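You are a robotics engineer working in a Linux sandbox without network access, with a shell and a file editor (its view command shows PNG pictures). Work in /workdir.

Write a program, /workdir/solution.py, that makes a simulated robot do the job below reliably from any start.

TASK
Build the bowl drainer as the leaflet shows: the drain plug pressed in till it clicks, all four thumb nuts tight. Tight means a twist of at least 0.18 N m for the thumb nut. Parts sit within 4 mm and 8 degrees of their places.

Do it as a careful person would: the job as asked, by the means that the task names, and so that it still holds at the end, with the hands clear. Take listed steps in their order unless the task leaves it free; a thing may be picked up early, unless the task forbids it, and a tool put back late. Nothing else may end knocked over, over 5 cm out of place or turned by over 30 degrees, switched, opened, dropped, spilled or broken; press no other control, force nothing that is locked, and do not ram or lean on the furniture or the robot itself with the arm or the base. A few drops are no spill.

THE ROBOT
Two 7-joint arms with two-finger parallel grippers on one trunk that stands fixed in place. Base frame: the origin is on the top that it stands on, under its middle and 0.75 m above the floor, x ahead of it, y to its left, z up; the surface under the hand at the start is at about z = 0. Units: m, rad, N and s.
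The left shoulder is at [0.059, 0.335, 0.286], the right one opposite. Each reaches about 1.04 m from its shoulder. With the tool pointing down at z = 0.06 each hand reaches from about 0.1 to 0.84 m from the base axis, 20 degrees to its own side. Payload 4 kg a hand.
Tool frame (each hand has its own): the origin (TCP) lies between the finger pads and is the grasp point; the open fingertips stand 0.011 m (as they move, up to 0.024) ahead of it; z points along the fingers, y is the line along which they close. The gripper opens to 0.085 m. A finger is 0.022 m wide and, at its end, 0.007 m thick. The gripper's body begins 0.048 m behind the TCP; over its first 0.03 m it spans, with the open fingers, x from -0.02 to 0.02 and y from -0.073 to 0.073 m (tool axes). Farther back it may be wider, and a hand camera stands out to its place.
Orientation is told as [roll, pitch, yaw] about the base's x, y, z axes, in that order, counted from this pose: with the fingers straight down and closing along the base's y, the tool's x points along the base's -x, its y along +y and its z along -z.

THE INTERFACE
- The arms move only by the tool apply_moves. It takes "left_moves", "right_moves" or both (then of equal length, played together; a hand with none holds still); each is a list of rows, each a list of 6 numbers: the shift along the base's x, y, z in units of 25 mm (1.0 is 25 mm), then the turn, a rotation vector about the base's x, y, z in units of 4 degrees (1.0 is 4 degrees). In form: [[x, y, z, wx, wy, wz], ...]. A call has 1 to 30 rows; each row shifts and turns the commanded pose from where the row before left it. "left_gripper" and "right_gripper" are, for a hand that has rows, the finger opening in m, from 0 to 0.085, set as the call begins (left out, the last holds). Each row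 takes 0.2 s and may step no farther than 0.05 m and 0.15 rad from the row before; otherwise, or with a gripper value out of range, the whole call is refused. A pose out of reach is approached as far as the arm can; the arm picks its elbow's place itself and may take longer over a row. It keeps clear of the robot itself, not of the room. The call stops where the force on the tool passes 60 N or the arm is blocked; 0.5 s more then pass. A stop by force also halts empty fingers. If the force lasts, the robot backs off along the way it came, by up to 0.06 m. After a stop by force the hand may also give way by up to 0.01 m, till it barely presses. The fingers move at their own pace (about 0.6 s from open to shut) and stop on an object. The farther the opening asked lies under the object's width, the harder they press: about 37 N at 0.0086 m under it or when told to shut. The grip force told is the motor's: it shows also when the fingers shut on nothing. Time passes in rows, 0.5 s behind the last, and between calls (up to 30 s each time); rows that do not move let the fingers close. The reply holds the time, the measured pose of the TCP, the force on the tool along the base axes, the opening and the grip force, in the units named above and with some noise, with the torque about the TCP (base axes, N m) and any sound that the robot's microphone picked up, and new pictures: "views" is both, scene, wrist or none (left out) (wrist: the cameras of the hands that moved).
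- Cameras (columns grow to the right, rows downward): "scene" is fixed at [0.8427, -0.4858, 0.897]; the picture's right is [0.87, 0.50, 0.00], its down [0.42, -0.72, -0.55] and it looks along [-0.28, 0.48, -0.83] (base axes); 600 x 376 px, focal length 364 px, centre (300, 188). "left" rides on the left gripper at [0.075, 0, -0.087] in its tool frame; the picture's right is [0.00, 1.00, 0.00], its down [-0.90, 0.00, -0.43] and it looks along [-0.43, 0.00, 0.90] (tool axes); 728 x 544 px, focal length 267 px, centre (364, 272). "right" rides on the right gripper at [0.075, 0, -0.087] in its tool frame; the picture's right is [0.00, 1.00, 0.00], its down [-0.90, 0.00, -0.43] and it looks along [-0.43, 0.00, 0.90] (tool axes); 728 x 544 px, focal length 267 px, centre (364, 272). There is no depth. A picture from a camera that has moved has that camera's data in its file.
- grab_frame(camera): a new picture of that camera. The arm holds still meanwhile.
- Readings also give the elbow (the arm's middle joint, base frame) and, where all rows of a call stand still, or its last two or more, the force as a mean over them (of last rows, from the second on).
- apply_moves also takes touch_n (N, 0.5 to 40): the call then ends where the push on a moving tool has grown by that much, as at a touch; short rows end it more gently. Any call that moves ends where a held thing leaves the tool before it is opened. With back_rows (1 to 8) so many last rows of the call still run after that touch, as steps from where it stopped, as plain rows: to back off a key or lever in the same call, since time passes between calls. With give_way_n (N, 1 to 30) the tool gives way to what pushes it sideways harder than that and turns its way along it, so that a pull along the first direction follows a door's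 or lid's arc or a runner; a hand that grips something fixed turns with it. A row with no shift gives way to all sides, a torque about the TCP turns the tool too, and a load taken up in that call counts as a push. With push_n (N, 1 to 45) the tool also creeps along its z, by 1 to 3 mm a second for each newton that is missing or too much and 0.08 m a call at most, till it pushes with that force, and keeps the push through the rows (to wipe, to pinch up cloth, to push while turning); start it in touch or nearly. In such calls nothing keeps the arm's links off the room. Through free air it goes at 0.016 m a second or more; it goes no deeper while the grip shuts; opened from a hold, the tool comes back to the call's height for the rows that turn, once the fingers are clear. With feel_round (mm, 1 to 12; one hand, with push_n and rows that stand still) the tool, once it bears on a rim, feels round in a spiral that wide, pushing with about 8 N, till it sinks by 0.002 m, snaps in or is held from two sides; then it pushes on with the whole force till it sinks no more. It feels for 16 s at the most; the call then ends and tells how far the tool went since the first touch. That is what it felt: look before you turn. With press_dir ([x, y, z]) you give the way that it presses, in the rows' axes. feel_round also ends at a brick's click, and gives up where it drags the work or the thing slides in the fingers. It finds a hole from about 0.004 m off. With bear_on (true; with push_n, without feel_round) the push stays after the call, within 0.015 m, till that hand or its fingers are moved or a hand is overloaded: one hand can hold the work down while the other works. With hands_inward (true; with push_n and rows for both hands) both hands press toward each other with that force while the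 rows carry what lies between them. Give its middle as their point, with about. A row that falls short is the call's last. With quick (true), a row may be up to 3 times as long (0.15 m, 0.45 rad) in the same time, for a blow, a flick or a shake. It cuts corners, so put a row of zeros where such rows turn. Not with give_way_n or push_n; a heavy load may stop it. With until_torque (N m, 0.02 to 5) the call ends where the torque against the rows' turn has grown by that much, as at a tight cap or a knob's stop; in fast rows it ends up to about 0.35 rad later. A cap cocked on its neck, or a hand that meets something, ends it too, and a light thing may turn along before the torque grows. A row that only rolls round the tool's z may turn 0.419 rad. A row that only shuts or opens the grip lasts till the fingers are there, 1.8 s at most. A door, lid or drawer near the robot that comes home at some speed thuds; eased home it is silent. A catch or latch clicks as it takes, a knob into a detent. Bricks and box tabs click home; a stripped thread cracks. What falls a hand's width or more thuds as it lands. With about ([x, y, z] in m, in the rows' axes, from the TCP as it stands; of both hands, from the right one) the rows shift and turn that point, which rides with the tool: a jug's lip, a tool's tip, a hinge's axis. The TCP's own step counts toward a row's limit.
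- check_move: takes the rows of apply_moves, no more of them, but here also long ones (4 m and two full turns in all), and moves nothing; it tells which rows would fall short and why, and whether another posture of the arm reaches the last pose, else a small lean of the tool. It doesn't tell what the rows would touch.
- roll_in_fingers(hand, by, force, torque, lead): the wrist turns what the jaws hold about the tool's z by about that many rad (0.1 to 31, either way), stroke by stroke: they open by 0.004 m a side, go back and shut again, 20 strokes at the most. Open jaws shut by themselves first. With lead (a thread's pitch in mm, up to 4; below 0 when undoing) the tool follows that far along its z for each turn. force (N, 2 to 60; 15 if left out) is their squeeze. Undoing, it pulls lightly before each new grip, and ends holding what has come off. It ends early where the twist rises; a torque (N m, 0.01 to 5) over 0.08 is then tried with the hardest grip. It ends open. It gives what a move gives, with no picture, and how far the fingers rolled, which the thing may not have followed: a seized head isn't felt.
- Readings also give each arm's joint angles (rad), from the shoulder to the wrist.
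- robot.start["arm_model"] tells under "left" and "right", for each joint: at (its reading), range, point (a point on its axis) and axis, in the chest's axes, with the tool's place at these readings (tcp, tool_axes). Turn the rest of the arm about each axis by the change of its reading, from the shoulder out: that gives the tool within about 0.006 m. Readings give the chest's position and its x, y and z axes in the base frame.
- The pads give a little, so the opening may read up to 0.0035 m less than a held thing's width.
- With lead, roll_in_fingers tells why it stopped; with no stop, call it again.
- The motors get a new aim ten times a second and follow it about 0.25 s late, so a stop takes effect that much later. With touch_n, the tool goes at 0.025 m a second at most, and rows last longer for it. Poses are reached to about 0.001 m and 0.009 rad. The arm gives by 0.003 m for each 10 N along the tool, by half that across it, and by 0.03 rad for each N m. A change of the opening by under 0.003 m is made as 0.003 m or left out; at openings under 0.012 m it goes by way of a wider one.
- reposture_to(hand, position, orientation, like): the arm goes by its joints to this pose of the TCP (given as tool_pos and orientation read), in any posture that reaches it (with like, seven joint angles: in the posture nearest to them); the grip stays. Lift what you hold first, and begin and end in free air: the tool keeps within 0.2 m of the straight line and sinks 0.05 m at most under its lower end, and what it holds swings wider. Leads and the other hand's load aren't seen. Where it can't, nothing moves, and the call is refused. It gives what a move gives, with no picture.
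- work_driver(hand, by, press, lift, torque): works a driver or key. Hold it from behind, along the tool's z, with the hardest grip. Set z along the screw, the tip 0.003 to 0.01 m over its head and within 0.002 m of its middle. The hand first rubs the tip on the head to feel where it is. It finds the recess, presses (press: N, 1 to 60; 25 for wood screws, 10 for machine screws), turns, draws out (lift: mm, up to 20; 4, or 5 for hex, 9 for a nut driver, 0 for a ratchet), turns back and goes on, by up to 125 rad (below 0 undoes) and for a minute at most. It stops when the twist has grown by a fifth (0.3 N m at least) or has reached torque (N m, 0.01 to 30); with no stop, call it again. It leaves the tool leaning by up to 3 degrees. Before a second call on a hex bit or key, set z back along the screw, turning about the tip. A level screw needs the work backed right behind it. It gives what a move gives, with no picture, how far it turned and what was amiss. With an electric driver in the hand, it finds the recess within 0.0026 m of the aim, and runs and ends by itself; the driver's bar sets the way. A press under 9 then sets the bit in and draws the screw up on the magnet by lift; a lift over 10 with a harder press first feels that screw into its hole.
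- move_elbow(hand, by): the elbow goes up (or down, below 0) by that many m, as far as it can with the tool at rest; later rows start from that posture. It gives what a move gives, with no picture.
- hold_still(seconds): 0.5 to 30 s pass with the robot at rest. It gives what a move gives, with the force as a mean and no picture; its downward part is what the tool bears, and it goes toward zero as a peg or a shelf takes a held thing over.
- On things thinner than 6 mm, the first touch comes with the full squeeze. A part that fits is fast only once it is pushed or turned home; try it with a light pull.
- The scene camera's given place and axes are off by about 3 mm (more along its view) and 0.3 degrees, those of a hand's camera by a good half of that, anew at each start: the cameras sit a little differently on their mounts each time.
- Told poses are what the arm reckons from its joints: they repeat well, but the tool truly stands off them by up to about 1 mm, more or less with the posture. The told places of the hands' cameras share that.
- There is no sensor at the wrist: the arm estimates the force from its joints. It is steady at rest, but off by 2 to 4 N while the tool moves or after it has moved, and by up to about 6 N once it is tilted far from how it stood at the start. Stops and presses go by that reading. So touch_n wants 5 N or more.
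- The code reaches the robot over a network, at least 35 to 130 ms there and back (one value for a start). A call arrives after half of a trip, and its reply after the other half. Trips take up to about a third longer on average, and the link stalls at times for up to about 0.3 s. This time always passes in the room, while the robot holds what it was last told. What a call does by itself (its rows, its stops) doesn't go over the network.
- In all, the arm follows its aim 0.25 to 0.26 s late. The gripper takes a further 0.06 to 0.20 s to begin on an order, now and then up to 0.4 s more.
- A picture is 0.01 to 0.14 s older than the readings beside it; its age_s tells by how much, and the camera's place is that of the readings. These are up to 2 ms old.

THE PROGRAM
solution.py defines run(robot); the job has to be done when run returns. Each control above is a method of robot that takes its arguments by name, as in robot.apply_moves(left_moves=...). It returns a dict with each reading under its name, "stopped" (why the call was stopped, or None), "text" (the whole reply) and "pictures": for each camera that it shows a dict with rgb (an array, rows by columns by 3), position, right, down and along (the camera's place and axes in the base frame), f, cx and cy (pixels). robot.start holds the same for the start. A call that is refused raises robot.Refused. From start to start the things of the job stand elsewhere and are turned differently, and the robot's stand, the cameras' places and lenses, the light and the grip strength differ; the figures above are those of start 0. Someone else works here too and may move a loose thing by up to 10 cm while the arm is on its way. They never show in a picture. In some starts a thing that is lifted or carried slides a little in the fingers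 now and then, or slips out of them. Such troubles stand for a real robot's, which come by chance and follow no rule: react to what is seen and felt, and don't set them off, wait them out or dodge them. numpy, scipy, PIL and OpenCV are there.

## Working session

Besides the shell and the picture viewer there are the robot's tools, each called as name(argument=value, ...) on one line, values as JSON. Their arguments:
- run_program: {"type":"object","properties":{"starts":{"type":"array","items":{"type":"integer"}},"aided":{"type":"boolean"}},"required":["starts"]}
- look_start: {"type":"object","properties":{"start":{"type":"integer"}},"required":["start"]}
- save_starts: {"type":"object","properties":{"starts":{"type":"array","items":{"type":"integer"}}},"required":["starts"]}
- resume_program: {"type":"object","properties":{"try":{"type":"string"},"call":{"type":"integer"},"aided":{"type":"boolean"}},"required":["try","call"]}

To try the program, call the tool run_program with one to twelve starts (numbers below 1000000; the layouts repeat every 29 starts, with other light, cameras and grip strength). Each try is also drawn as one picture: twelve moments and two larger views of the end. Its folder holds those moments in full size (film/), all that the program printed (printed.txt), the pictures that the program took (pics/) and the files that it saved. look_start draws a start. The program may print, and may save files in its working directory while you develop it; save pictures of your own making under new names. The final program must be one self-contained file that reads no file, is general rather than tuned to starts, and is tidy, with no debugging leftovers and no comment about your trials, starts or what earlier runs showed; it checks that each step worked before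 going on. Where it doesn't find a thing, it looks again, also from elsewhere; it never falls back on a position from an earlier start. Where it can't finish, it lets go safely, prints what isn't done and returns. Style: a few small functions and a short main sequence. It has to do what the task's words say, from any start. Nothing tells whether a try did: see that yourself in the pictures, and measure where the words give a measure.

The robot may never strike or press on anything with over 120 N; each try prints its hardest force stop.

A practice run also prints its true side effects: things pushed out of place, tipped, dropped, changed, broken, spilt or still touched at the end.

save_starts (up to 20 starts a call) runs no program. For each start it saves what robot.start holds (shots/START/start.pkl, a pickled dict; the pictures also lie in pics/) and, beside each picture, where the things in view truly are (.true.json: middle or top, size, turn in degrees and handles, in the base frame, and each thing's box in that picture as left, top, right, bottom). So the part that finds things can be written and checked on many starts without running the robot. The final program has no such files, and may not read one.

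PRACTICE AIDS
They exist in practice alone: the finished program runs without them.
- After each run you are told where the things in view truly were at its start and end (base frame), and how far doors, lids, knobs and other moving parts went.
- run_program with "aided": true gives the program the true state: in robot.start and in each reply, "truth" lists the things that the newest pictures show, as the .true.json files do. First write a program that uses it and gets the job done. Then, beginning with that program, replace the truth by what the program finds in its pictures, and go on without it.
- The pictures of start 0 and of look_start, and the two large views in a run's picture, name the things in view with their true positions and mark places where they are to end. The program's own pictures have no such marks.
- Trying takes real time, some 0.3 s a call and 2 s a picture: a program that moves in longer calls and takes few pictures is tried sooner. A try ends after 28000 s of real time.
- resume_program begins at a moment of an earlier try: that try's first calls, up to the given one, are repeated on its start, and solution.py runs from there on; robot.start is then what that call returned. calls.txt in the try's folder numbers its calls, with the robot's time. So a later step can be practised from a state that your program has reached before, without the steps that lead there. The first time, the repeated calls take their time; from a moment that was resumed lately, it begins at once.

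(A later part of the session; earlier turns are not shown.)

```bash
cd /workdir && cat src/h_world.py
```

```text
# ---------------------------------------------------------------- the bench and what lies on it

MAT_SHAPE = mat()
TRAY_FLOOR = Shape().solid(block(306, 156, 0, 6), LIGHT).done(20)
LEAFLET = Shape().solid([(x, y, z) for x in (-222, 222) for y, z in ((-12, 0), (142, 272), (168, 272), (240, 0))], DARK).done(10)
LEAFLET_TOP = [(x, 0.152, 0.264) for x in np.linspace(-0.21, 0.21, 15)]
DRAWINGS = [(-155, 48, 55, 50), (-25, 55, 80, 65), (125, 50, 130, 68), (-152, 128, 80, 40), (-50, 125, 65, 40), (50, 130, 60, 50),
            (150, 128, 60, 45), (-155, 218, 80, 40), (-50, 218, 85, 45), (50, 220, 80, 45), (152, 220, 60, 45), (-98, 290, 210, 20)]


class Thing:
    """A part of the kit: where it is (None if that is not known), the pictures of it there, and its seat on the tray.

    refuted lists the poses in which it seemed to lie till the fingers found it otherwise.
    """

    def __init__(self, kind):
        self.kind, self.shape, self.views, self.refuted = kind, kind.shape, [], []
        self.place = self.seat = self.lost_at = None

    @property
    def middle(self):
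        return carry(self.place, self.shape.middle)

    def refutations(self, place):
        return sum(np.linalg.norm(carry(place, self.shape.middle) - carry(other, self.shape.middle)) < 0.01
                   and angle(place[:3, 2], other[:3, 2]) < 0.5 for other in self.refuted)

    def lose(self, near):
        self.place, self.seat, self.lost_at, self.views = None, None, near * [1, 1, 0], []


def distance(shape, place, other, where):
    """About how far two placed shapes are apart, if they are near each other."""
    least = 0.05
    for solid, body, frame in ((shape, other, inverse(place) @ where), (other, shape, inverse(where) @ place)):
        points = carry(frame, body.probes)
        points = points[((points > solid.low - 0.02) & (points < solid.high + 0.02)).all(1)]
        if len(points):
            least = min(least, solid.clearance(points).min())
    return least


def best_views(shape, place, views):
    """Those three of the pictures that show a placed shape best."""
    middle, shares = carry(place, shape.middle), {view: view.shows(shape, place) for view in views}
    return sorted((view for view in views if shares[view] > 0.35),
                  key=lambda view: np.linalg.norm(view.frame[:3, 3] - middle) / view.focal / shares[view])[:3]


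def end_contrast(place, views):
    """How much lighter the pictures are just beyond the two ends of a mat in this place than on them."""
    points = carry(place, [[(side * x, y, MAT) for x in (0.43, 0.45)] for side in (-1, 1) for y in np.linspace(-0.15, 0.15, 30)])
    steps = []
    for view in views:
        pixels = view.project(points)[0]
        steps += list(np.diff(np.log(view.sample(pixels).mean(2) + 10))[view.pick(view.free, pixels).all(1), 0])
    return np.clip(steps, -0.3, 0.3).sum() / (len(steps) + 20)


def open_top(place, views):
    """Above 0 where the pictures show a holder's dark inside at its top or a plain face at its foot; below 0 for the reverse."""
    votes = []
    for view, (height, side) in itertools.product(views, ((69.5, 1), (0, -1))):
        corners = np.array([rect(width, width, height) for width in (16, 34, 48)]) * MM
        points = carry(place, np.linspace(corners, np.roll(corners, 1, 1), 5, endpoint=False).reshape(5, -1, 3))
        pixels = view.project(points)[0]
        shades = np.log(view.sample(pixels)[..., 1] + 10)[view.pick(view.free, pixels) > 0]
        if side * place[:3, 2] @ unit(view.frame[:3, 3] - points.mean((0, 1))) > 0.2 and len(shades) > 40:
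            votes.append(side * np.clip(np.ptp(np.percentile(shades, (10, 85))) / 2 - 0.29, -0.15, 0.15))
    return np.mean(votes or 0)


class Bench:
    """The mat, the leaflet behind it and the parts of the kit, as far as they have been seen."""

    def __init__(self):
        self.things = [Thing(kind) for kind, count in KIT.items() for _ in range(count)]
        self.tray, self.mat, self.leaflet = self.things[0], None, None

    def bodies(self, *but):
        return [(thing.shape, thing.place) for thing in self.things if thing.place is not None and thing not in but]

    def obstacles(self, *but):
        return self.bodies(*but) + ([] if self.leaflet is None else [(LEAFLET, self.leaflet)])

    def missing(self, kind):
        return [thing for thing in self.things if thing.kind is kind and thing.place is None]

    def loose(self, kind):
        return [thing for thing in self.things if thing.kind is kind and thing.place is not None and thing.seat is None]

    def fitted(self, kind):
        return [thing for thing in self.things if thing.kind is kind and thing.seat is not None]

    def strays(self, kind):
        """The loose parts of this kind that lie on the rack."""
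        return [thing for thing in self.loose(kind) if self.over_tray(thing.middle, 5 * MM)]

    def empty_seats(self, kind):
        return [seat for seat in SEATS[kind] if all(apart(seat, thing.seat) > MM for thing in self.fitted(kind))]

    def over_tray(self, points, margin=0.01):
        return (np.abs(carry(inverse(self.tray.place), points)[..., :2]) < TRAY.shape.high[:2] + margin).all(-1)

    def rack_height(self):
        return max(carry(place, shape.corners)[:, 2].max() for shape, place in self.bodies() if self.over_tray(place[:3, 3]))

    def move_tray(self, place):
        self.tray.place = place
        for thing in self.things:
            if thing.seat is not None:
                thing.place = place @ thing.seat

    def floor(self, points):
        """The height of the mat or the table under these points."""
        return MAT * (np.abs(carry(inverse(self.mat), points)[..., :2]) < MAT_SHAPE.high[:2]).all(-1)

    def on_table(self, points):
        """Whether a part could lie at these points: on the table, before or beside the leaflet."""
        x, y, _ = np.moveaxis(carry(inverse(self.leaflet), points), -1, 0)
        return (carry(inverse(self.mat), points)[..., 1] > -0.215) & ((y < 0) | (np.abs(x) > 0.22))

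    def grounded(self, shape, place, others=()):
        """The pose, raised or lowered till the shape touches what is under it."""
        points = carry(place, shape.probes)
        under = self.floor(points)
        for other, where in others:
            under = np.maximum(under, other.top_under(points, where))
        return shifted(place, UP * (under - points[:, 2]).max())

    def settled(self, shape, place, others=()):
        """The pose into which the shape would tip from this one."""
        def height(trial):
            return carry(trial, shape.middle)[2]
        place, step = self.grounded(shape, place, others), np.radians(6)
        for _ in range(12):
            best = min((self.grounded(shape, turned(place, rot(UP * k * np.pi / 2) @ self.mat[:3, 0] * step,
                                                    carry(place, shape.middle)), others) for k in range(4)), key=height)
            place, step = (best, step) if height(best) < height(place) - 0.02 * MM else (place, step / 3)
            if step < 0.01:
                break
        return place

    def clearance(self, bodies, but=()):
        """The least distance of these placed shapes from the leaflet and the parts."""
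        least = 0.05
        for (shape, place), (other, where) in itertools.product(bodies, self.obstacles(*but)):
            if np.linalg.norm(carry(place, shape.middle) - carry(where, other.middle)) < shape.radius + other.radius + 0.01:
                least = min(least, distance(shape, place, other, where))
        return least

    def headroom(self, bodies):
        """The least height of these placed shapes over the mat or the table."""
        points = np.vstack([carry(place, shape.corners) for shape, place in bodies])
        edge = np.max([self.floor(points + side * self.mat[:3, k] * 2 * MM) for k in (0, 1) for side in (-1, 1)], 0)
        return (points[:, 2] - edge).min()

    def roofed(self, bodies, but):
        """Whether something stands over these placed shapes, so that they cannot come straight down."""
        points = np.vstack([carry(place, shape.probes) for shape, place in bodies])
        return any((shape.top_under(points, place, 4 * MM) > points[:, 2] + 0.01).any()
                   for shape, place in self.bodies(*but) if place[2, 3] > 0.05)

    def crowding(self, hold, place, but):
        """How little room the hand has at a hold on a part in this place; infinite where it has none."""
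        tool = place @ hold.tool
        ahead = tool[:3, 2] * (finger_tip(hold.width) - finger_tip(hold.opening))
        hand = [(gripper(round(hold.opening / MM)), shifted(tool, ahead)), (WRIST, tool)]
        below = self.headroom(hand) / MM
        beside = self.clearance(hand, but) / MM if below > 0.3 and not self.roofed(hand, but) else -np.inf
        return max(0, 2 - below) + max(0, 4 - beside) ** 2 / 5 if beside > -3 else np.inf

    def clear_height(self, arm, tool):
        """The height at which the hand and its load are over everything at a pose."""
        margin = 18 * MM
        points = np.vstack([carry(place, shape.probes[::2]) for shape, place in arm.bodies(at_height(tool, 0))])
        height = MAT + margin - points[:, 2].min()
        for shape, place in self.obstacles():
            corners = carry(place, shape.corners)
            low, high = corners.min(0) - 1.5 * margin, corners.max(0) + 1.5 * margin
            near = points[((points[:, :2] > low[:2]) & (points[:, :2] < high[:2])).all(1) & (points[:, 2] + height < high[2])]
            if len(near):
                height = max(height, (np.minimum(shape.top_under(near, place, margin), high[2]) - near[:, 2]).max())
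        return height

    def detour(self, start, goal, shoulder):
        """The points by which to go to a goal with little of the way over the tray, behind it or at arm's length."""
        first, last = carry(inverse(self.tray.place), [start, goal])
        near, far = 0.23 * np.sign([first[0], last[0]])
        posts = [(x, y, first[2]) for x, y in ((near, -0.15), (last[0], -0.15), (far, -0.15), (far, last[1]))]

        def cost(route):
            way = np.vstack([np.linspace(a, b, 30) for a, b in zip((first, *route), (*route, last))])
            remote = np.linalg.norm((np.abs(carry(self.tray.place, way)) - np.abs(shoulder))[:, :2], axis=1) > 0.69
            risk = 1 + 5 * ((np.abs(way[:, 0]) < 0.19) & (way[:, 1] > -0.115)) + 2 * remote
            return np.linalg.norm(np.diff(way[:, :2], axis=0), axis=1) @ risk[1:] + 0.01 * len(route)
        route = min((route for count in range(4) for route in itertools.combinations(posts, count)), key=cost)
        return [carry(self.tray.place, post) for post in route]

    def free_spots(self, shape):
        """Places on the mat that have room round them, the roomiest near its middle first."""
        grid = carry(self.mat, [(x, y, 0) for x in np.arange(-0.36, 0.37, 0.02) for y in np.arange(-0.12, 0.13, 0.02)])
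        room = np.min([other.clearance(carry(inverse(where), grid + UP * 0.012)) for other, where in self.obstacles()], 0)
        worth = np.minimum(room - shape.radius, 0.05) - 0.08 * np.linalg.norm(grid - self.mat[:3, 3], axis=1)
        spots = []
        for k in np.argsort(-worth):
            if room[k] > min(shape.radius, 0.03) and all(np.linalg.norm(grid[k] - spot) > 0.05 for spot in spots):
                spots.append(grid[k])
        return spots

    def find_mat(self, views):
        """Finds the mat; its y axis points to the leaflet, on the robot's side."""
        guesses = Evidence(views, [], flat(0.55), (0.9, 1.2), 4 * MM).candidates(MAT_SHAPE, np.eye(4), np.pi, 5)
        fits = [fit(MAT_SHAPE, guess, views, spread((8, 8, 0), (0, 0, 1))) for _, guess in guesses]
        place, quality = max(((place, quality + end_contrast(place, views)) for place, quality in fits), key=quality_of)
        if quality > 0.5:
            self.mat = place @ flat(yaw=np.pi * (place[:3, 1] @ place[:3, 3] > 0))

    def find_leaflet(self, views):
        """Finds the leaflet, which leans behind the mat, by the lay-out of its drawings."""
        x, y = np.meshgrid(np.arange(-450, 451, 5), np.arange(5, 306, 5))
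        pattern = sum((np.abs(x - a) <= w / 2) & (np.abs(y - b) <= h / 2) for a, b, w, h in DRAWINGS)[:, 48:-48].astype(np.float32)
        sheet, fits = np.dstack([x, y, 0 * x]) @ rot(X * np.pi / 3).T * MM, []
        for back, yaw in itertools.product(np.arange(0.165, 0.25, 0.007), np.radians(np.arange(-12, 13, 3))):
            frame, ink = self.mat @ flat(0, back, 0, yaw), 0
            for view in views:
                pixels = view.project(carry(frame, sheet))[0]
                grey, free = np.log(view.sample(pixels)[..., 0] + 10), view.pick(view.free, pixels).astype(np.float32)
                ink += free * np.clip(cv2.blur(grey * free, (15, 15)) / (cv2.blur(free, (15, 15)) + 0.01) - grey, -0.2, 0.2)
            score = cv2.matchTemplate(ink, pattern - cv2.blur(pattern, (15, 15)), cv2.TM_CCOEFF_NORMED)[0]
            fits.append((frame @ flat((score.argmax() - 48) * 5 * MM), score.max()))
        self.leaflet = max(fits, key=quality_of)[0]

    def measure(self, thing, guess, views):
        """The best fit of a loose part near a guess: lying level in some way, or tipped over an edge."""
        kind, shape, others, views = thing.kind, thing.shape, self.bodies(thing), best_views(thing.shape, guess, views)
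        if not views:
            return guess, 0.0
        props = [body for body in others if distance(shape, guess, *body) < 6 * MM]
        turn, roll = min(np.degrees(4 * MM / shape.radius), 12), 12 * (kind is NUT)

        def level_fit(start):
            start = self.grounded(shape, start, [(TRAY_FLOOR, where) for other, where in props if other is TRAY.shape])
            errors = spread((4, 4, 0.5), (0.3, 0.3, turn))
            errors[3:, 3] += start[:3, 2] * np.radians(roll) * (abs(start[2, 2]) < 0.9)
            place, quality = fit(shape, start, views, errors, others)
            return kind.levelled(place), quality - kind.oddness(kind.levelled(place))

        def or_tipped(level, *starts):
            fits, tried = [level], [level[0]]
            if kind is not TRAY and (props or self.at_edge(shape, level[0])):
                for start in [*starts] + [self.settled(shape, shifted(level[0], side * 6 * MM * self.mat[:3, k]), props)
                                          for k in (0, 1) for side in (-1, 1)]:
                    if all(twist(start, other) > 0.07 or abs(start[2, 3] - other[2, 3]) > 3 * MM for other in tried):
                        tried.append(start)
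                        place, quality = fit(shape, start, views, spread((4, 4, 1.5), turn), others)
                        floating = min(apart(place, self.grounded(shape, place, under)) for under in (props, []))
                        fits.append((place, quality - kind.oddness(place) - 0.01 - 10 * max(0, floating - 2 * MM)))
                        if twist(place, kind.levelled(place)) < 0.15:
                            fits.append(level_fit(kind.levelled(place)))
            return max(fits, key=quality_of)

        def or_propped(fitted):
            """A large part that fits poorly may rest on something that has not been seen there."""
            if kind is TRAY or shape.radius < 0.03 or not 0.25 < fitted[1] < 0.55:
                return fitted
            place, quality = fit(shape, shifted(fitted[0], UP * 4 * MM), views, spread((6, 6, 5), (10, 10, turn)), others)
            floating = apart(place, self.grounded(shape, place))
            return (place, quality - kind.oddness(place) - 0.05) if quality > 0.65 and floating < 4 * MM else fitted

        def backing(fitted):
            shown = [sum(view.edges(shape, place, others).weight.sum() for view in views + thing.views) for place, _ in (fitted, first)]
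            earlier = [fit(shape, fitted[0], [view], spread(2, (3, 3, 3 + roll), fitted[0]), others)[1] for view in thing.views]
            quality = np.mean([fitted[1], *(np.array(earlier) - kind.oddness(fitted[0]))])
            return (quality - 0.55) * (shown[0] + 1) / (shown[1] + 1) + 0.01 * (fitted is first)

        def standing(fitted):
            return fitted[1] - 0.4 * thing.refutations(fitted[0]) + (kind is HOLDER and open_top(fitted[0], views + thing.views))

        first = or_tipped(level_fit(kind.levelled(guess)), guess)
        rivals = [first] + [level_fit(start) for start in kind.lookalikes(first[0]) if first[1] > 0.2]
        close = [rival for rival in rivals if standing(rival) > max(map(standing, rivals)) - 0.12]
        best = max(close, key=backing) if len(close) > 1 else close[0]
        return or_propped(first if best is first else or_tipped(best))

    def measure_tray(self, guess, views, doubt, load=()):
        """The best fit of the tray near a guess, with the fitted parts riding on it."""
        riders = [(thing.shape, guess @ thing.seat) for thing in self.things if thing.seat is not None]
        return fit(TRAY.shape, guess, views, spread((doubt, doubt, 0.6), (0.15, 0.15, 0.3 * doubt)), [*riders, *load])

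    def at_edge(self, shape, place):
        """Whether the mat's edge runs under the shape or close by it."""
        points = carry(place, shape.corners)
        return np.ptp([self.floor(points + side * 3 * MM * self.mat[:3, k]) for k in (0, 1) for side in (-1, 1)]) > 0

    def find(self, kind, views, frame, size, least):
        """Looks in a patch of the bench for the parts of this kind whose place is not known."""
        missing, shape = self.missing(kind), kind.shape
        if not missing:
            return
        evidence, guesses, fits = Evidence([view.suited_to(shape) for view in views], self.bodies(), frame, size), [], []
        for rest in kind.rests + kind.tips:
            for rank, (score, guess) in enumerate(evidence.candidates(shape, rest, kind.turn_range(rest), len(missing) + 8, self.on_table)):
                overlaps = self.clearance([(shape, guess)], [self.tray]) < -2 * MM
                guesses.append((score - 0.12 * overlaps - 0.02 * (rank // len(missing)), guess))
        guesses.sort(key=lambda guess: -guess[0])
        for score, guess in guesses:
            known = any(quality > 0.7 and np.linalg.norm(carry(guess, shape.middle) - carry(place, shape.middle)) < 0.012 for place, quality in fits)
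            if not known and score > 0.55 * guesses[0][0] and len(fits) < 2 * (len(missing) + len(kind.rests + kind.tips)) + 3:
                fits.append(self.measure(missing[0], guess, views))
        log("find", kind.name, [(round(float(q), 2), (carry(p, kind.shape.middle) / MM).round().astype(int).tolist(), round(np.degrees(angle(p[:3, 2], UP)))) for (p, q) in fits if q > 0.3])
        for place, quality in sorted(fits, key=quality_of, reverse=True):
            if missing and quality > least and self.clearance([(shape, place)]) > -2.5 * MM:
                thing = missing.pop()
                thing.place, thing.views = place, best_views(shape, place, views)

    def find_near(self, kind, views, spot, least):
        self.find(kind, views, flat(*spot), np.full(2, 0.24 + 2 * kind.shape.radius), least)

    def in_seat(self, thing, place):
        """Whether a part in this pose stands in or over a seat in which no other one is."""
        others = [other.place for other in self.loose(thing.kind) if other is not thing]
        seats = [self.tray.place @ seat for seat in self.empty_seats(thing.kind)]
        in_one, taken = (any(np.hypot(*(place - spot)[:2, 3]) < reach for spot in spots) for spots, reach in ((seats, 7 * MM), (others, 0.015)))
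        return place[2, 2] > 0.9 and in_one and not taken

    def misfit(self, thing, place):
        """How far a part in this pose would float over what is there, or stick in it; the shelf may have knocked the hoops aside."""
        body, but = [(thing.shape, place)], [thing] + self.fitted(HOOP) * (thing.kind is SHELF)
        cores = carry(place, [corners.mean(0) for _, corners, _ in thing.shape.solids])
        inside = -min(other.clearance(carry(inverse(where), cores)).min() for other, where in self.bodies(*but))
        over, above = self.headroom(body), self.clearance(body, [thing])
        return 0.0 if self.in_seat(thing, place) else max(min(over, above), -over, -self.clearance(body, but), 1.5 * inside)

    def perched(self, thing, guess, views):
        """The best fit near a guess of a part that may rest on the rack in any way."""
        shape, others, views = thing.shape, self.bodies(thing), best_views(thing.shape, guess, views)
        if not views:
            return guess, 0.0
        half = shape.high - shape.middle
        turns = np.minimum(np.degrees(10 * MM / np.sqrt(half @ half - half ** 2)), 14)
        place, quality = fit(shape, guess, views, spread(4, turns, guess), others)
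        shown, whole = (sum(view.edges(shape, place, bodies).weight.sum() for view in views) for bodies in (others, []))
        hidden = 0.0 if self.in_seat(thing, place) else max(0, 0.65 - shown / (whole + 1))
        return place, quality - hidden - 100 * max(0, self.misfit(thing, place) - 2.5 * MM) - 0.4 * thing.refutations(place)

    def find_on_rack(self, kind, views):
        """Looks for a part that has fallen on the rack: into a seat, or at any height and more and more aslant."""
        thing, shape, least = self.missing(kind)[0], kind.shape, 0.4 if kind is SHELF else 0.5
        frame = flat(*self.tray.middle[:2], 0, heading(self.tray.place))
        size, cell = np.array([0.32, 0.17]) + 2 * shape.radius, (3 if shape.radius > 0.07 else 2) * MM
        evidence = Evidence([view.suited_to(shape) for view in views], self.bodies(), frame, size, cell)
        fits = [self.perched(thing, shifted(self.tray.place @ seat, UP * kind.entry * share), views)
                for seat in self.empty_seats(kind) for share in (0, 0.5, 1)]
        for slant in (0, 0.3, 0.6):
            guesses = []
            for rest, way in itertools.product(kind.rests, (X, -X, Y, -Y) if slant else [X]):
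                rest = turned(rest, way * slant, carry(rest, shape.middle))
                for height in np.arange(2 * MAT, self.rack_height() + 4 * MM, 8 * MM) - carry(rest, shape.corners)[:, 2].min():
                    guesses += evidence.candidates(shape, shifted(rest, UP * height), kind.turn_range(rest), 8, self.over_tray)
            guesses = (guess for _, guess in sorted(guesses, key=lambda guess: -guess[0]) if self.misfit(thing, guess) < 6 * MM)
            fits += [self.perched(thing, guess, views) for guess in itertools.islice(guesses, 24)]
            place, quality = max(fits, key=quality_of)
            log("rack", kind.name, slant, [(round(float(q), 2), (carry(inverse(frame) @ p, kind.shape.middle) / MM).round().astype(int).tolist(), round(np.degrees(angle(p[:3, 2], UP)))) for (p, q) in sorted(fits, key=quality_of)[::-1][:4]])
            if quality > least + 0.12:
                break
        if quality > least:
            thing.place, thing.views = place, best_views(shape, place, views)

    def recheck(self, view, spot, reach):
        """Finds those loose parts near a spot anew that the picture does not show where they were."""
        for thing in [thing for kind in KIT if kind is not TRAY for thing in self.loose(kind)]:
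            if np.linalg.norm(thing.middle - spot) < reach and view.shows(thing.shape, thing.place) > 0.8:
                if fit(thing.shape, thing.place, [view], spread(2, 2), self.bodies(thing))[1] < (0.25 if thing.kind is PLUG else 0.4):
                    log("gone", thing.kind.name, thing.middle / MM)
                    thing.lose(thing.middle)
                    self.find_near(thing.kind, [view], thing.lost_at, 0.55)
```

```bash
cd /workdir && cat src/c_parts.py src/f_kinds.py
```

```text
def finger_tip(gap):
    """How far the fingertips stand ahead of the tool's origin."""
    return np.sqrt(0.0575 ** 2 - (gap / 2 - 0.0055) ** 2) - 0.033


@functools.lru_cache(maxsize=None)
def gripper(gap):
    """The hand at an opening of so many mm, in the tool's frame."""
    shape, half, tip = Shape(), gap / 2, finger_tip(gap * MM) / MM
    for side in (-1, 1):
        def plate(width, *outline):
            shape.solid([(x, side * (half + y), tip - z) for x in (-width / 2, width / 2) for y, z in outline], DARK)
        plate(22, (0, 0), (7, 0), (7, 38), (0, 38))
        plate(15, (7, 10), (12, 11), (14, 45), (7, 45))
        plate(27, (3, 40), (13, 38), (31, 51), (31, 62), (3, 52))
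        plate(39, (2, 42), (13, 42), (20 - half, 77 + tip), (7 - half, 77 + tip))
        plate(27, (20, 52), (31, 52), (58 - 0.7 * half, 88 + tip), (44 - 0.7 * half, 88 + tip))
    shape.solid(block(30, 36, -70, -48), DARK).solid(ring(76, -62, sides=8) + ring(94, -95, sides=8), DARK)
    return shape.done(5)


def wrist():
    """The wrist and its camera, in the tool's frame."""
    return Shape().solid(ring(100, -95, sides=8) + ring(122, -130, sides=8) + ring(122, -350, sides=8), DARK).solid(
        block(66, 46, -125, -76, 62), DARK).done(8)


def finger_marks():
    """The bright strips and the dark holes on the open fingers, which show how the camera sits."""
    shape = Shape().solid(block(1, 1, -200, -199), DARK, False)
    for side in (-1, 1):
        strip = [(11, side * y, z) for y, z in ((44.11, -26.06), (44.11, 8.62), (49.56, 8.62), (49.56, -26.06))]
        shape.outline(strip[::side], (1, 0, 0), HOLE)
        for y, z in ((29.56, -57.66), (23.96, -64.22)):
            shape.outline([(19.5, side * y + a, z + b) for a, b, _ in ring(2.23, 0, sides=12)], (1, 0, 0), HOLE)
    return shape.done(1.5)


SOCKETS = [(x, y) for x in (70, -140) for y in (64, -64)]
RIBS = [(-87, 0), (-35, 0), (17, 0)]
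POCKET, DRAIN = (123, 35), (123, -45)


def tray():
    shape = Shape().solid(block(319, 169, 0, 6), LIGHT, False)
    for side in (-1, 1):
        shape.solid(block(320, 4, 0, 15.6, 0, side * 83), LIGHT).solid(block(4, 162, 0, 15.6, side * 158), LIGHT)
        shape.solid(block(59, 3.2, 6, 18, POCKET[0], POCKET[1] + side * 27.9), LIGHT)
        shape.solid(block(3.2, 52.6, 6, 18, POCKET[0] + side * 27.9, POCKET[1]), LIGHT)
    for spot in SOCKETS:
        shape.solid(block(24, 24, 6, 30, *spot), LIGHT).outline(rect(13.2, 13.2, 30, *spot), UP, HOLE)
    for spot in RIBS:
        shape.solid(rect(6, 28, 6, *spot) + rect(4.5, 27, 15, *spot), LIGHT)
    shape.solid(ring(30, 6, *DRAIN) + ring(30, 18, *DRAIN), LIGHT).outline(ring(20, 18, *DRAIN), UP, HOLE)
    shape.done().walls = shape.solids[1:]  # things may lie on its floor
    return shape


def hoop():
    half = [(0, 30, 14.6)] + [(0, 14.6 + 15.4 * np.cos(a), 50.9 + 15.4 * np.sin(a)) for a in np.arange(4) * np.pi / 6]
    path = half + [(0, -y, z) for _, y, z in half[::-1]]
    return Shape().solid(block(13.8, 71.8, 0, 14.6), TEAL).wire(path, 3.6, (1, 0, 0), LIGHT).done()


def plug():
    return Shape().solid(ring(29, 8) + ring(27.4, 20.8), DARK).solid(ring(17, 0) + ring(18.8, 8), DARK).done()


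def holder():
    return Shape().solid(block(51.6, 51.6, 0, 69.5), TEAL).outline(rect(45.8, 45.8, 69.5), UP, LIGHT).done()


def divider():
    shape, plate = Shape(), rect(52.8, 3, 0) + block(60.8, 3, 8, 65.5) + rect(24.3, 3, 83.7)
    for yaw in (-np.pi / 4, np.pi / 4):
        shape.solid(carry(flat(yaw=yaw), plate), LIGHT)
    return shape.done()


def leg():
    shape = Shape().solid(block(13.2, 13.2, 8.5, 119.8), LIGHT).solid(block(13, 13, 0, 8.5), LIGHT)
    return shape.wire([(0, 0, 119.8), (0, 0, 149)], 4.9, (1, 0, 0), STEEL).solid(ring(3, 149) + ring(3, 154), STEEL, False).done()


def shelf():
    shape = Shape()
    for y in (-64, 64):
        shape.solid(block(224.6, 15.2, 0, 11.3, 0, y), LIGHT).bore(7, 0, 11.3, 105, y).bore(7, 0, 11.3, -105, y)
    for x in np.arange(-4, 5) * 22:
        shape.wire([(x, -56.4, 7), (x, 56.4, 7)], 2.9, (1, 0, 0), LIGHT)
    return shape.done(3)


def rail():
    return Shape().solid(block(14.5, 145, 0, 12.9), LIGHT).bore(7.4, 0, 12.9, 0, 64).bore(7.4, 0, 12.9, 0, -64).done()


def nut():
    star = [point for k in range(8) for point in carry(flat(yaw=k * np.pi / 4), [
        (12.8, -0.85, 3.8), (12.8, 0.85, 3.8), (10.74, 4.45, 3.8)])]
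    shape = Shape().solid(ring(23.2, 3.8) + ring(23.2, 16), TEAL, False).prism(star, 12.2, TEAL)
    shape.solid(ring(14.4, 0) + ring(14.4, 3.8), TEAL).bore(6.4, 0, 16).done(2)
    shape.worth[shape.colour == HOLE] *= 3  # where the hole shows tells best how the nut lies
    return shape


def mat():
    return Shape().solid(block(880, 320, 0, 6), DARK).done(6)



# ---------------------------------------------------------------- the kinds of parts

X, Y = np.eye(3)[:2]
MAT = 6 * MM
Hold = collections.namedtuple("Hold", "tool width opening cost")


def holds(centre, closing, width, opening, leans, depths, cost=0.0):
    """Tool poses on an upright part (mm): leaning about the closing line, the tips so far past a point."""
    for lean, depth, side in itertools.product(sorted({*leans, *(-np.array(leans))}), depths, (1, -1)):
        ahead = rot(closing * np.radians(lean)) @ unit(closing * closing[2] - UP)
        origin = np.array(centre) * MM + ahead * (depth * MM - finger_tip(width * MM))
        tool = pose(origin, np.column_stack([np.cross(side * closing, ahead), side * closing, ahead]))
        foot_hidden = max(0.0, 0.3 - angle((tool @ CAMERA)[:3, 3], UP)) * 10
        yield Hold(tool, width * MM, opening * MM, cost + foot_hidden + abs(abs(lean) - leans[0]) / 20 + (depths[0] - depth) / 4)


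class Kind:
    """A kind of part: its shape, how often that repeats round its axis, how it can lie and how it can be held.

    entry is how deep it goes into its seat, halfway how it is laid down where one move cannot set it upright,
    and tips lists further poses in which it is looked for.
    """

    def __init__(self, name, shape, repeats, leans, entry=0, fitting=(), righting=(), halfway=90, roll=0.0):
        self.name, self.shape, self.repeats, self.entry = name, shape, repeats, entry * MM
        self.twins = [flat(yaw=2 * np.pi * k / repeats) for k in range(repeats)]
        self.holds = self.distinct(itertools.chain(*fitting))
        self.all_holds = self.holds + self.distinct(itertools.chain(*righting))
        *self.rests, self.halfway = (self.lying(lean, roll) for lean in (*leans, halfway))
        self.tips = []

    def lying(self, lean, roll):
        """The pose on the mat, over the origin, in which the part's axis leans by so many degrees."""
        turn = pose(rotation=rot(Y * np.radians(lean)) @ rot(UP * roll))
        x, y, _ = carry(turn, self.shape.middle)
        return shifted(turn, (-x, -y, MAT - carry(turn, self.shape.corners)[:, 2].min()))

    def distinct(self, ways):
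        kept = []
        for hold in ways:
            if all(hold.opening != other.opening or np.abs(self.twins @ hold.tool - other.tool).max((1, 2)).min() > 1e-6 for other in kept):
                kept.append(hold)
        return kept

    def turn_range(self, rest):
        """How far the part can be turned about the vertical, as it lies so, till it looks the same again."""
        return 2 * np.pi / (self.repeats if abs(rest[2, 2]) > 0.999 else 1)

    def levelled(self, place):
        """The nearest pose in which the part lies on level ground."""
        now = max((place[:3, :3] @ (rest @ twin)[2, :3] for rest in self.rests for twin in self.twins), key=lambda up: up[2])
        return turned(place, unit(np.cross(now, UP)) * angle(now, UP), carry(place, self.shape.middle))

    def lookalikes(self, place):
        """Other ways of lying on the same spot that look much like this one."""
        if self in (LEG, HOLDER) or self is DIVIDER and place[2, 2] < 0.5:
            length = 73.5 * MM if self is DIVIDER else self.shape.solids[0][1][:, 2].max()
            return [place @ pose(UP * length, np.diag([1.0, -1.0, -1.0]))]
        x, y, _ = carry(place, self.shape.middle)
        if self is RAIL:
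            return [flat(x, y, 0, np.arctan2(-place[0, 1], place[1, 1])) @ rest for rest in self.rests]
        ways = [(0, 0), (0, np.pi / 8), (-1, 0)] + [(-2, yaw) for yaw in np.arange(8) * np.pi / 4]
        return [flat(x, y, 0, yaw) @ self.rests[k] for k, yaw in ways] if self in (PLUG, NUT) else []

    def oddness(self, place):
        """How much better a fit has to be where the part is tipped, or lies on its side or on its head."""
        tipped = (0.15 if self is PLUG and place[2, 2] > 0.5 else 0.03) * (twist(place, self.levelled(place)) > 0.04)
        on_head = {HOLDER: 0.13, NUT: 0.03}.get(self, 0.08)
        return tipped + (0.0 if self is LEG or place[2, 2] > 0.5 else 0.02 if place[2, 2] > -0.5 else on_head)


FLATS, PLATE, FACES = rot(UP * np.pi / 8) @ Y, unit(Y - X), rot(Y * 1.57) @ X
TRAY = Kind("drip tray", tray(), 1, [0])
HOOP = Kind("wire hoop", hoop(), 2, [0, 94], 9,
            [holds((0, 0, 7.5), X, 13.9, 30, (0, 10, 20), (5, 3, 1)), holds((0, 0, 7.5), X, 13.9, 22, (0, 10), (5, 3), 1)],
            [holds((0, 0, 8), Y, 71.8, 85, (45, 30, 60), (1, -2, -4)), holds((0, 0, 7.3), FACES, 14.6, 28, (0, 25), (3, 0)),
             holds((0, 0, 7.5), X, 13.9, 26, (48, 38, 58), (-2, -3.5))], 94)
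HOOP.rests.append(HOOP.lying(96, np.pi / 2))  # on one end of its foot
PLUG = Kind("drain plug", plug(), 8, [0, 93.6, 180], 8,
            [holds((0, 0, 15), Y, 28.6, 42, (0, 15, 30, 45, 60), (4, 2, -1))],
            [holds((0, 0, 15), Y, 28.6, 42, (90,), (4, 2)), holds((0, 0, 6.5), Y, 28.6, 42, (135,), (7.5, 5)),
             holds((0, 0, 10.4), FACES, 20.8, 34, (0, 22.5), (4,), 1)], 93.6)
HOLDER = Kind("spoon holder", holder(), 4, [0, 90, 180], 12,
              [holds((0, 0, 58), Y, 51.6, 70, (0, 10, 20), (10,))],
              [holds((0, 0, 58), Y, 51.6, 70, (45, 30, 60), (10,)), holds((0, 0, 35), Y, 51.6, 70, (45, 135), (-4,)),
               holds((0, 0, 35), Y, 51.6, 70, (90,), (8,), 2)])
DIVIDER = Kind("cross divider", divider(), 4, [0, 90], 67,
               [holds((12, 12, 75), PLATE, 3, 16, (0, 15), (5, 3))],
               [holds((13.5, 13.5, 55), PLATE, 3, 16, (45, 30, 60), (7, 4)), holds((13.5, 13.5, 38), PLATE, 3, 16, (90, 70, 110), (5, 2), 1)])
DIVIDER.tips.append(shifted(DIVIDER.lying(15, 0), -UP * MAT))  # with two of its wings off the mat
LEG = Kind("rack leg", leg(), 4, [90], 24,
           [holds((0, 0, height), Y, 13, opening, (45, 35, 55), (-1, -3), cost)
            for height, opening, cost in ((85, 30, 0), (100, 30, 0.5), (85, 20, 1.5), (105, 20, 2))],
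           [holds((0, 0, height), Y, 13, 22, (90, 65, 115), (3, 0)) for height in (20, 60, 100)]
           + [holds((0, 0, 75), rot(UP * cant) @ Y, 15, 25, (90, 65, 115), (0, -2), 2) for cant in (-0.25, 0.25)]
           + [holds((0, 0, height), rot(UP * cant) @ Y, 14.5, 22, (lean,), (-2, -3.5), 1.5)
              for height, lean in ((100, 60), (22, 120)) for cant in (-0.16, 0.16)])
SHELF = Kind("wire shelf", shelf(), 2, [0], 34,
             [holds((x, y, 7), X, 47, 62, (0, 10, 20), (5, 3.5, 2), (x + abs(y)) / 15) for x in (0, 22) for y in (0, -20, 20)])
RAIL = Kind("side rail", rail(), 2, [0, 90], 23,
            [holds((0, y, 6.5), X, 14.5, opening, (0, 15, 30), (4, 2, 0, -2), cost)
             for y, opening, cost in ((0, 30, 0), (25, 30, 1.7), (0, 22, 1.5), (25, 22, 3))],
            [holds((0, y, 6.5), rot(Y * cant) @ X, 16.5, 25, (0, 20), (3, 1, -1, -2), 1 + 5 * cant) for y in (0, -30, 30) for cant in (0.2, 0.36)]
            + [holds((0, y, 6.45), FACES, 12.9, 24, (0, 20), (-2.5,), abs(y) / 20) for y in (0, -30, 30)], 38)
RAIL.halfway = shifted(RAIL.halfway, UP * 5 * MM)  # let go on its edge with one finger on the mat, it tips onto its face
NUT = Kind("thumb nut", nut(), 8, [0, 40, 90, 180], 9,
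           [holds(np.cross(line, UP) * aside + UP * 10, line, 25.2, opening, (0,), (4.5, 3, 1.5), cost)
            for line, aside, opening, cost in ((FLATS, 0, 40, 0), (FLATS, 5, 33, 2), (Y, 5, 33, 2.5))],
           [holds((0, 0, 10), FLATS, 25.2, opening, (25, 45, 65, 90), (4, 1.5, -1), cost) for opening, cost in ((40, 0), (33, 1.5))]
           + [holds((0, 0, 4.5), FLATS, 25.2, 36, (135,), (4, 2.5)), holds((0, 0, 8), FACES, 16, 28, (0,), (4,), 1)], 90, np.pi / 8)
KIT = {TRAY: 1, SHELF: 1, HOLDER: 1, HOOP: 3, LEG: 4, RAIL: 2, NUT: 4, DIVIDER: 1, PLUG: 1}


def seats(spots, height):
    return [flat(x * MM, y * MM, height * MM) for x, y in spots]


LEAFLET_STEPS = [(HOOP, seats(RIBS, 6)), (PLUG, seats([DRAIN], 10)), (HOLDER, seats([POCKET], 6)),
                 (DIVIDER, seats([POCKET], 9)), (LEG, seats(SOCKETS, 6)), (SHELF, seats([(-35, 0)], 127.2)),
                 (RAIL, seats([(70, 0), (-140, 0)], 138.4)), (NUT, seats(SOCKETS, 151.3))]
SEATS = dict(LEAFLET_STEPS)
```

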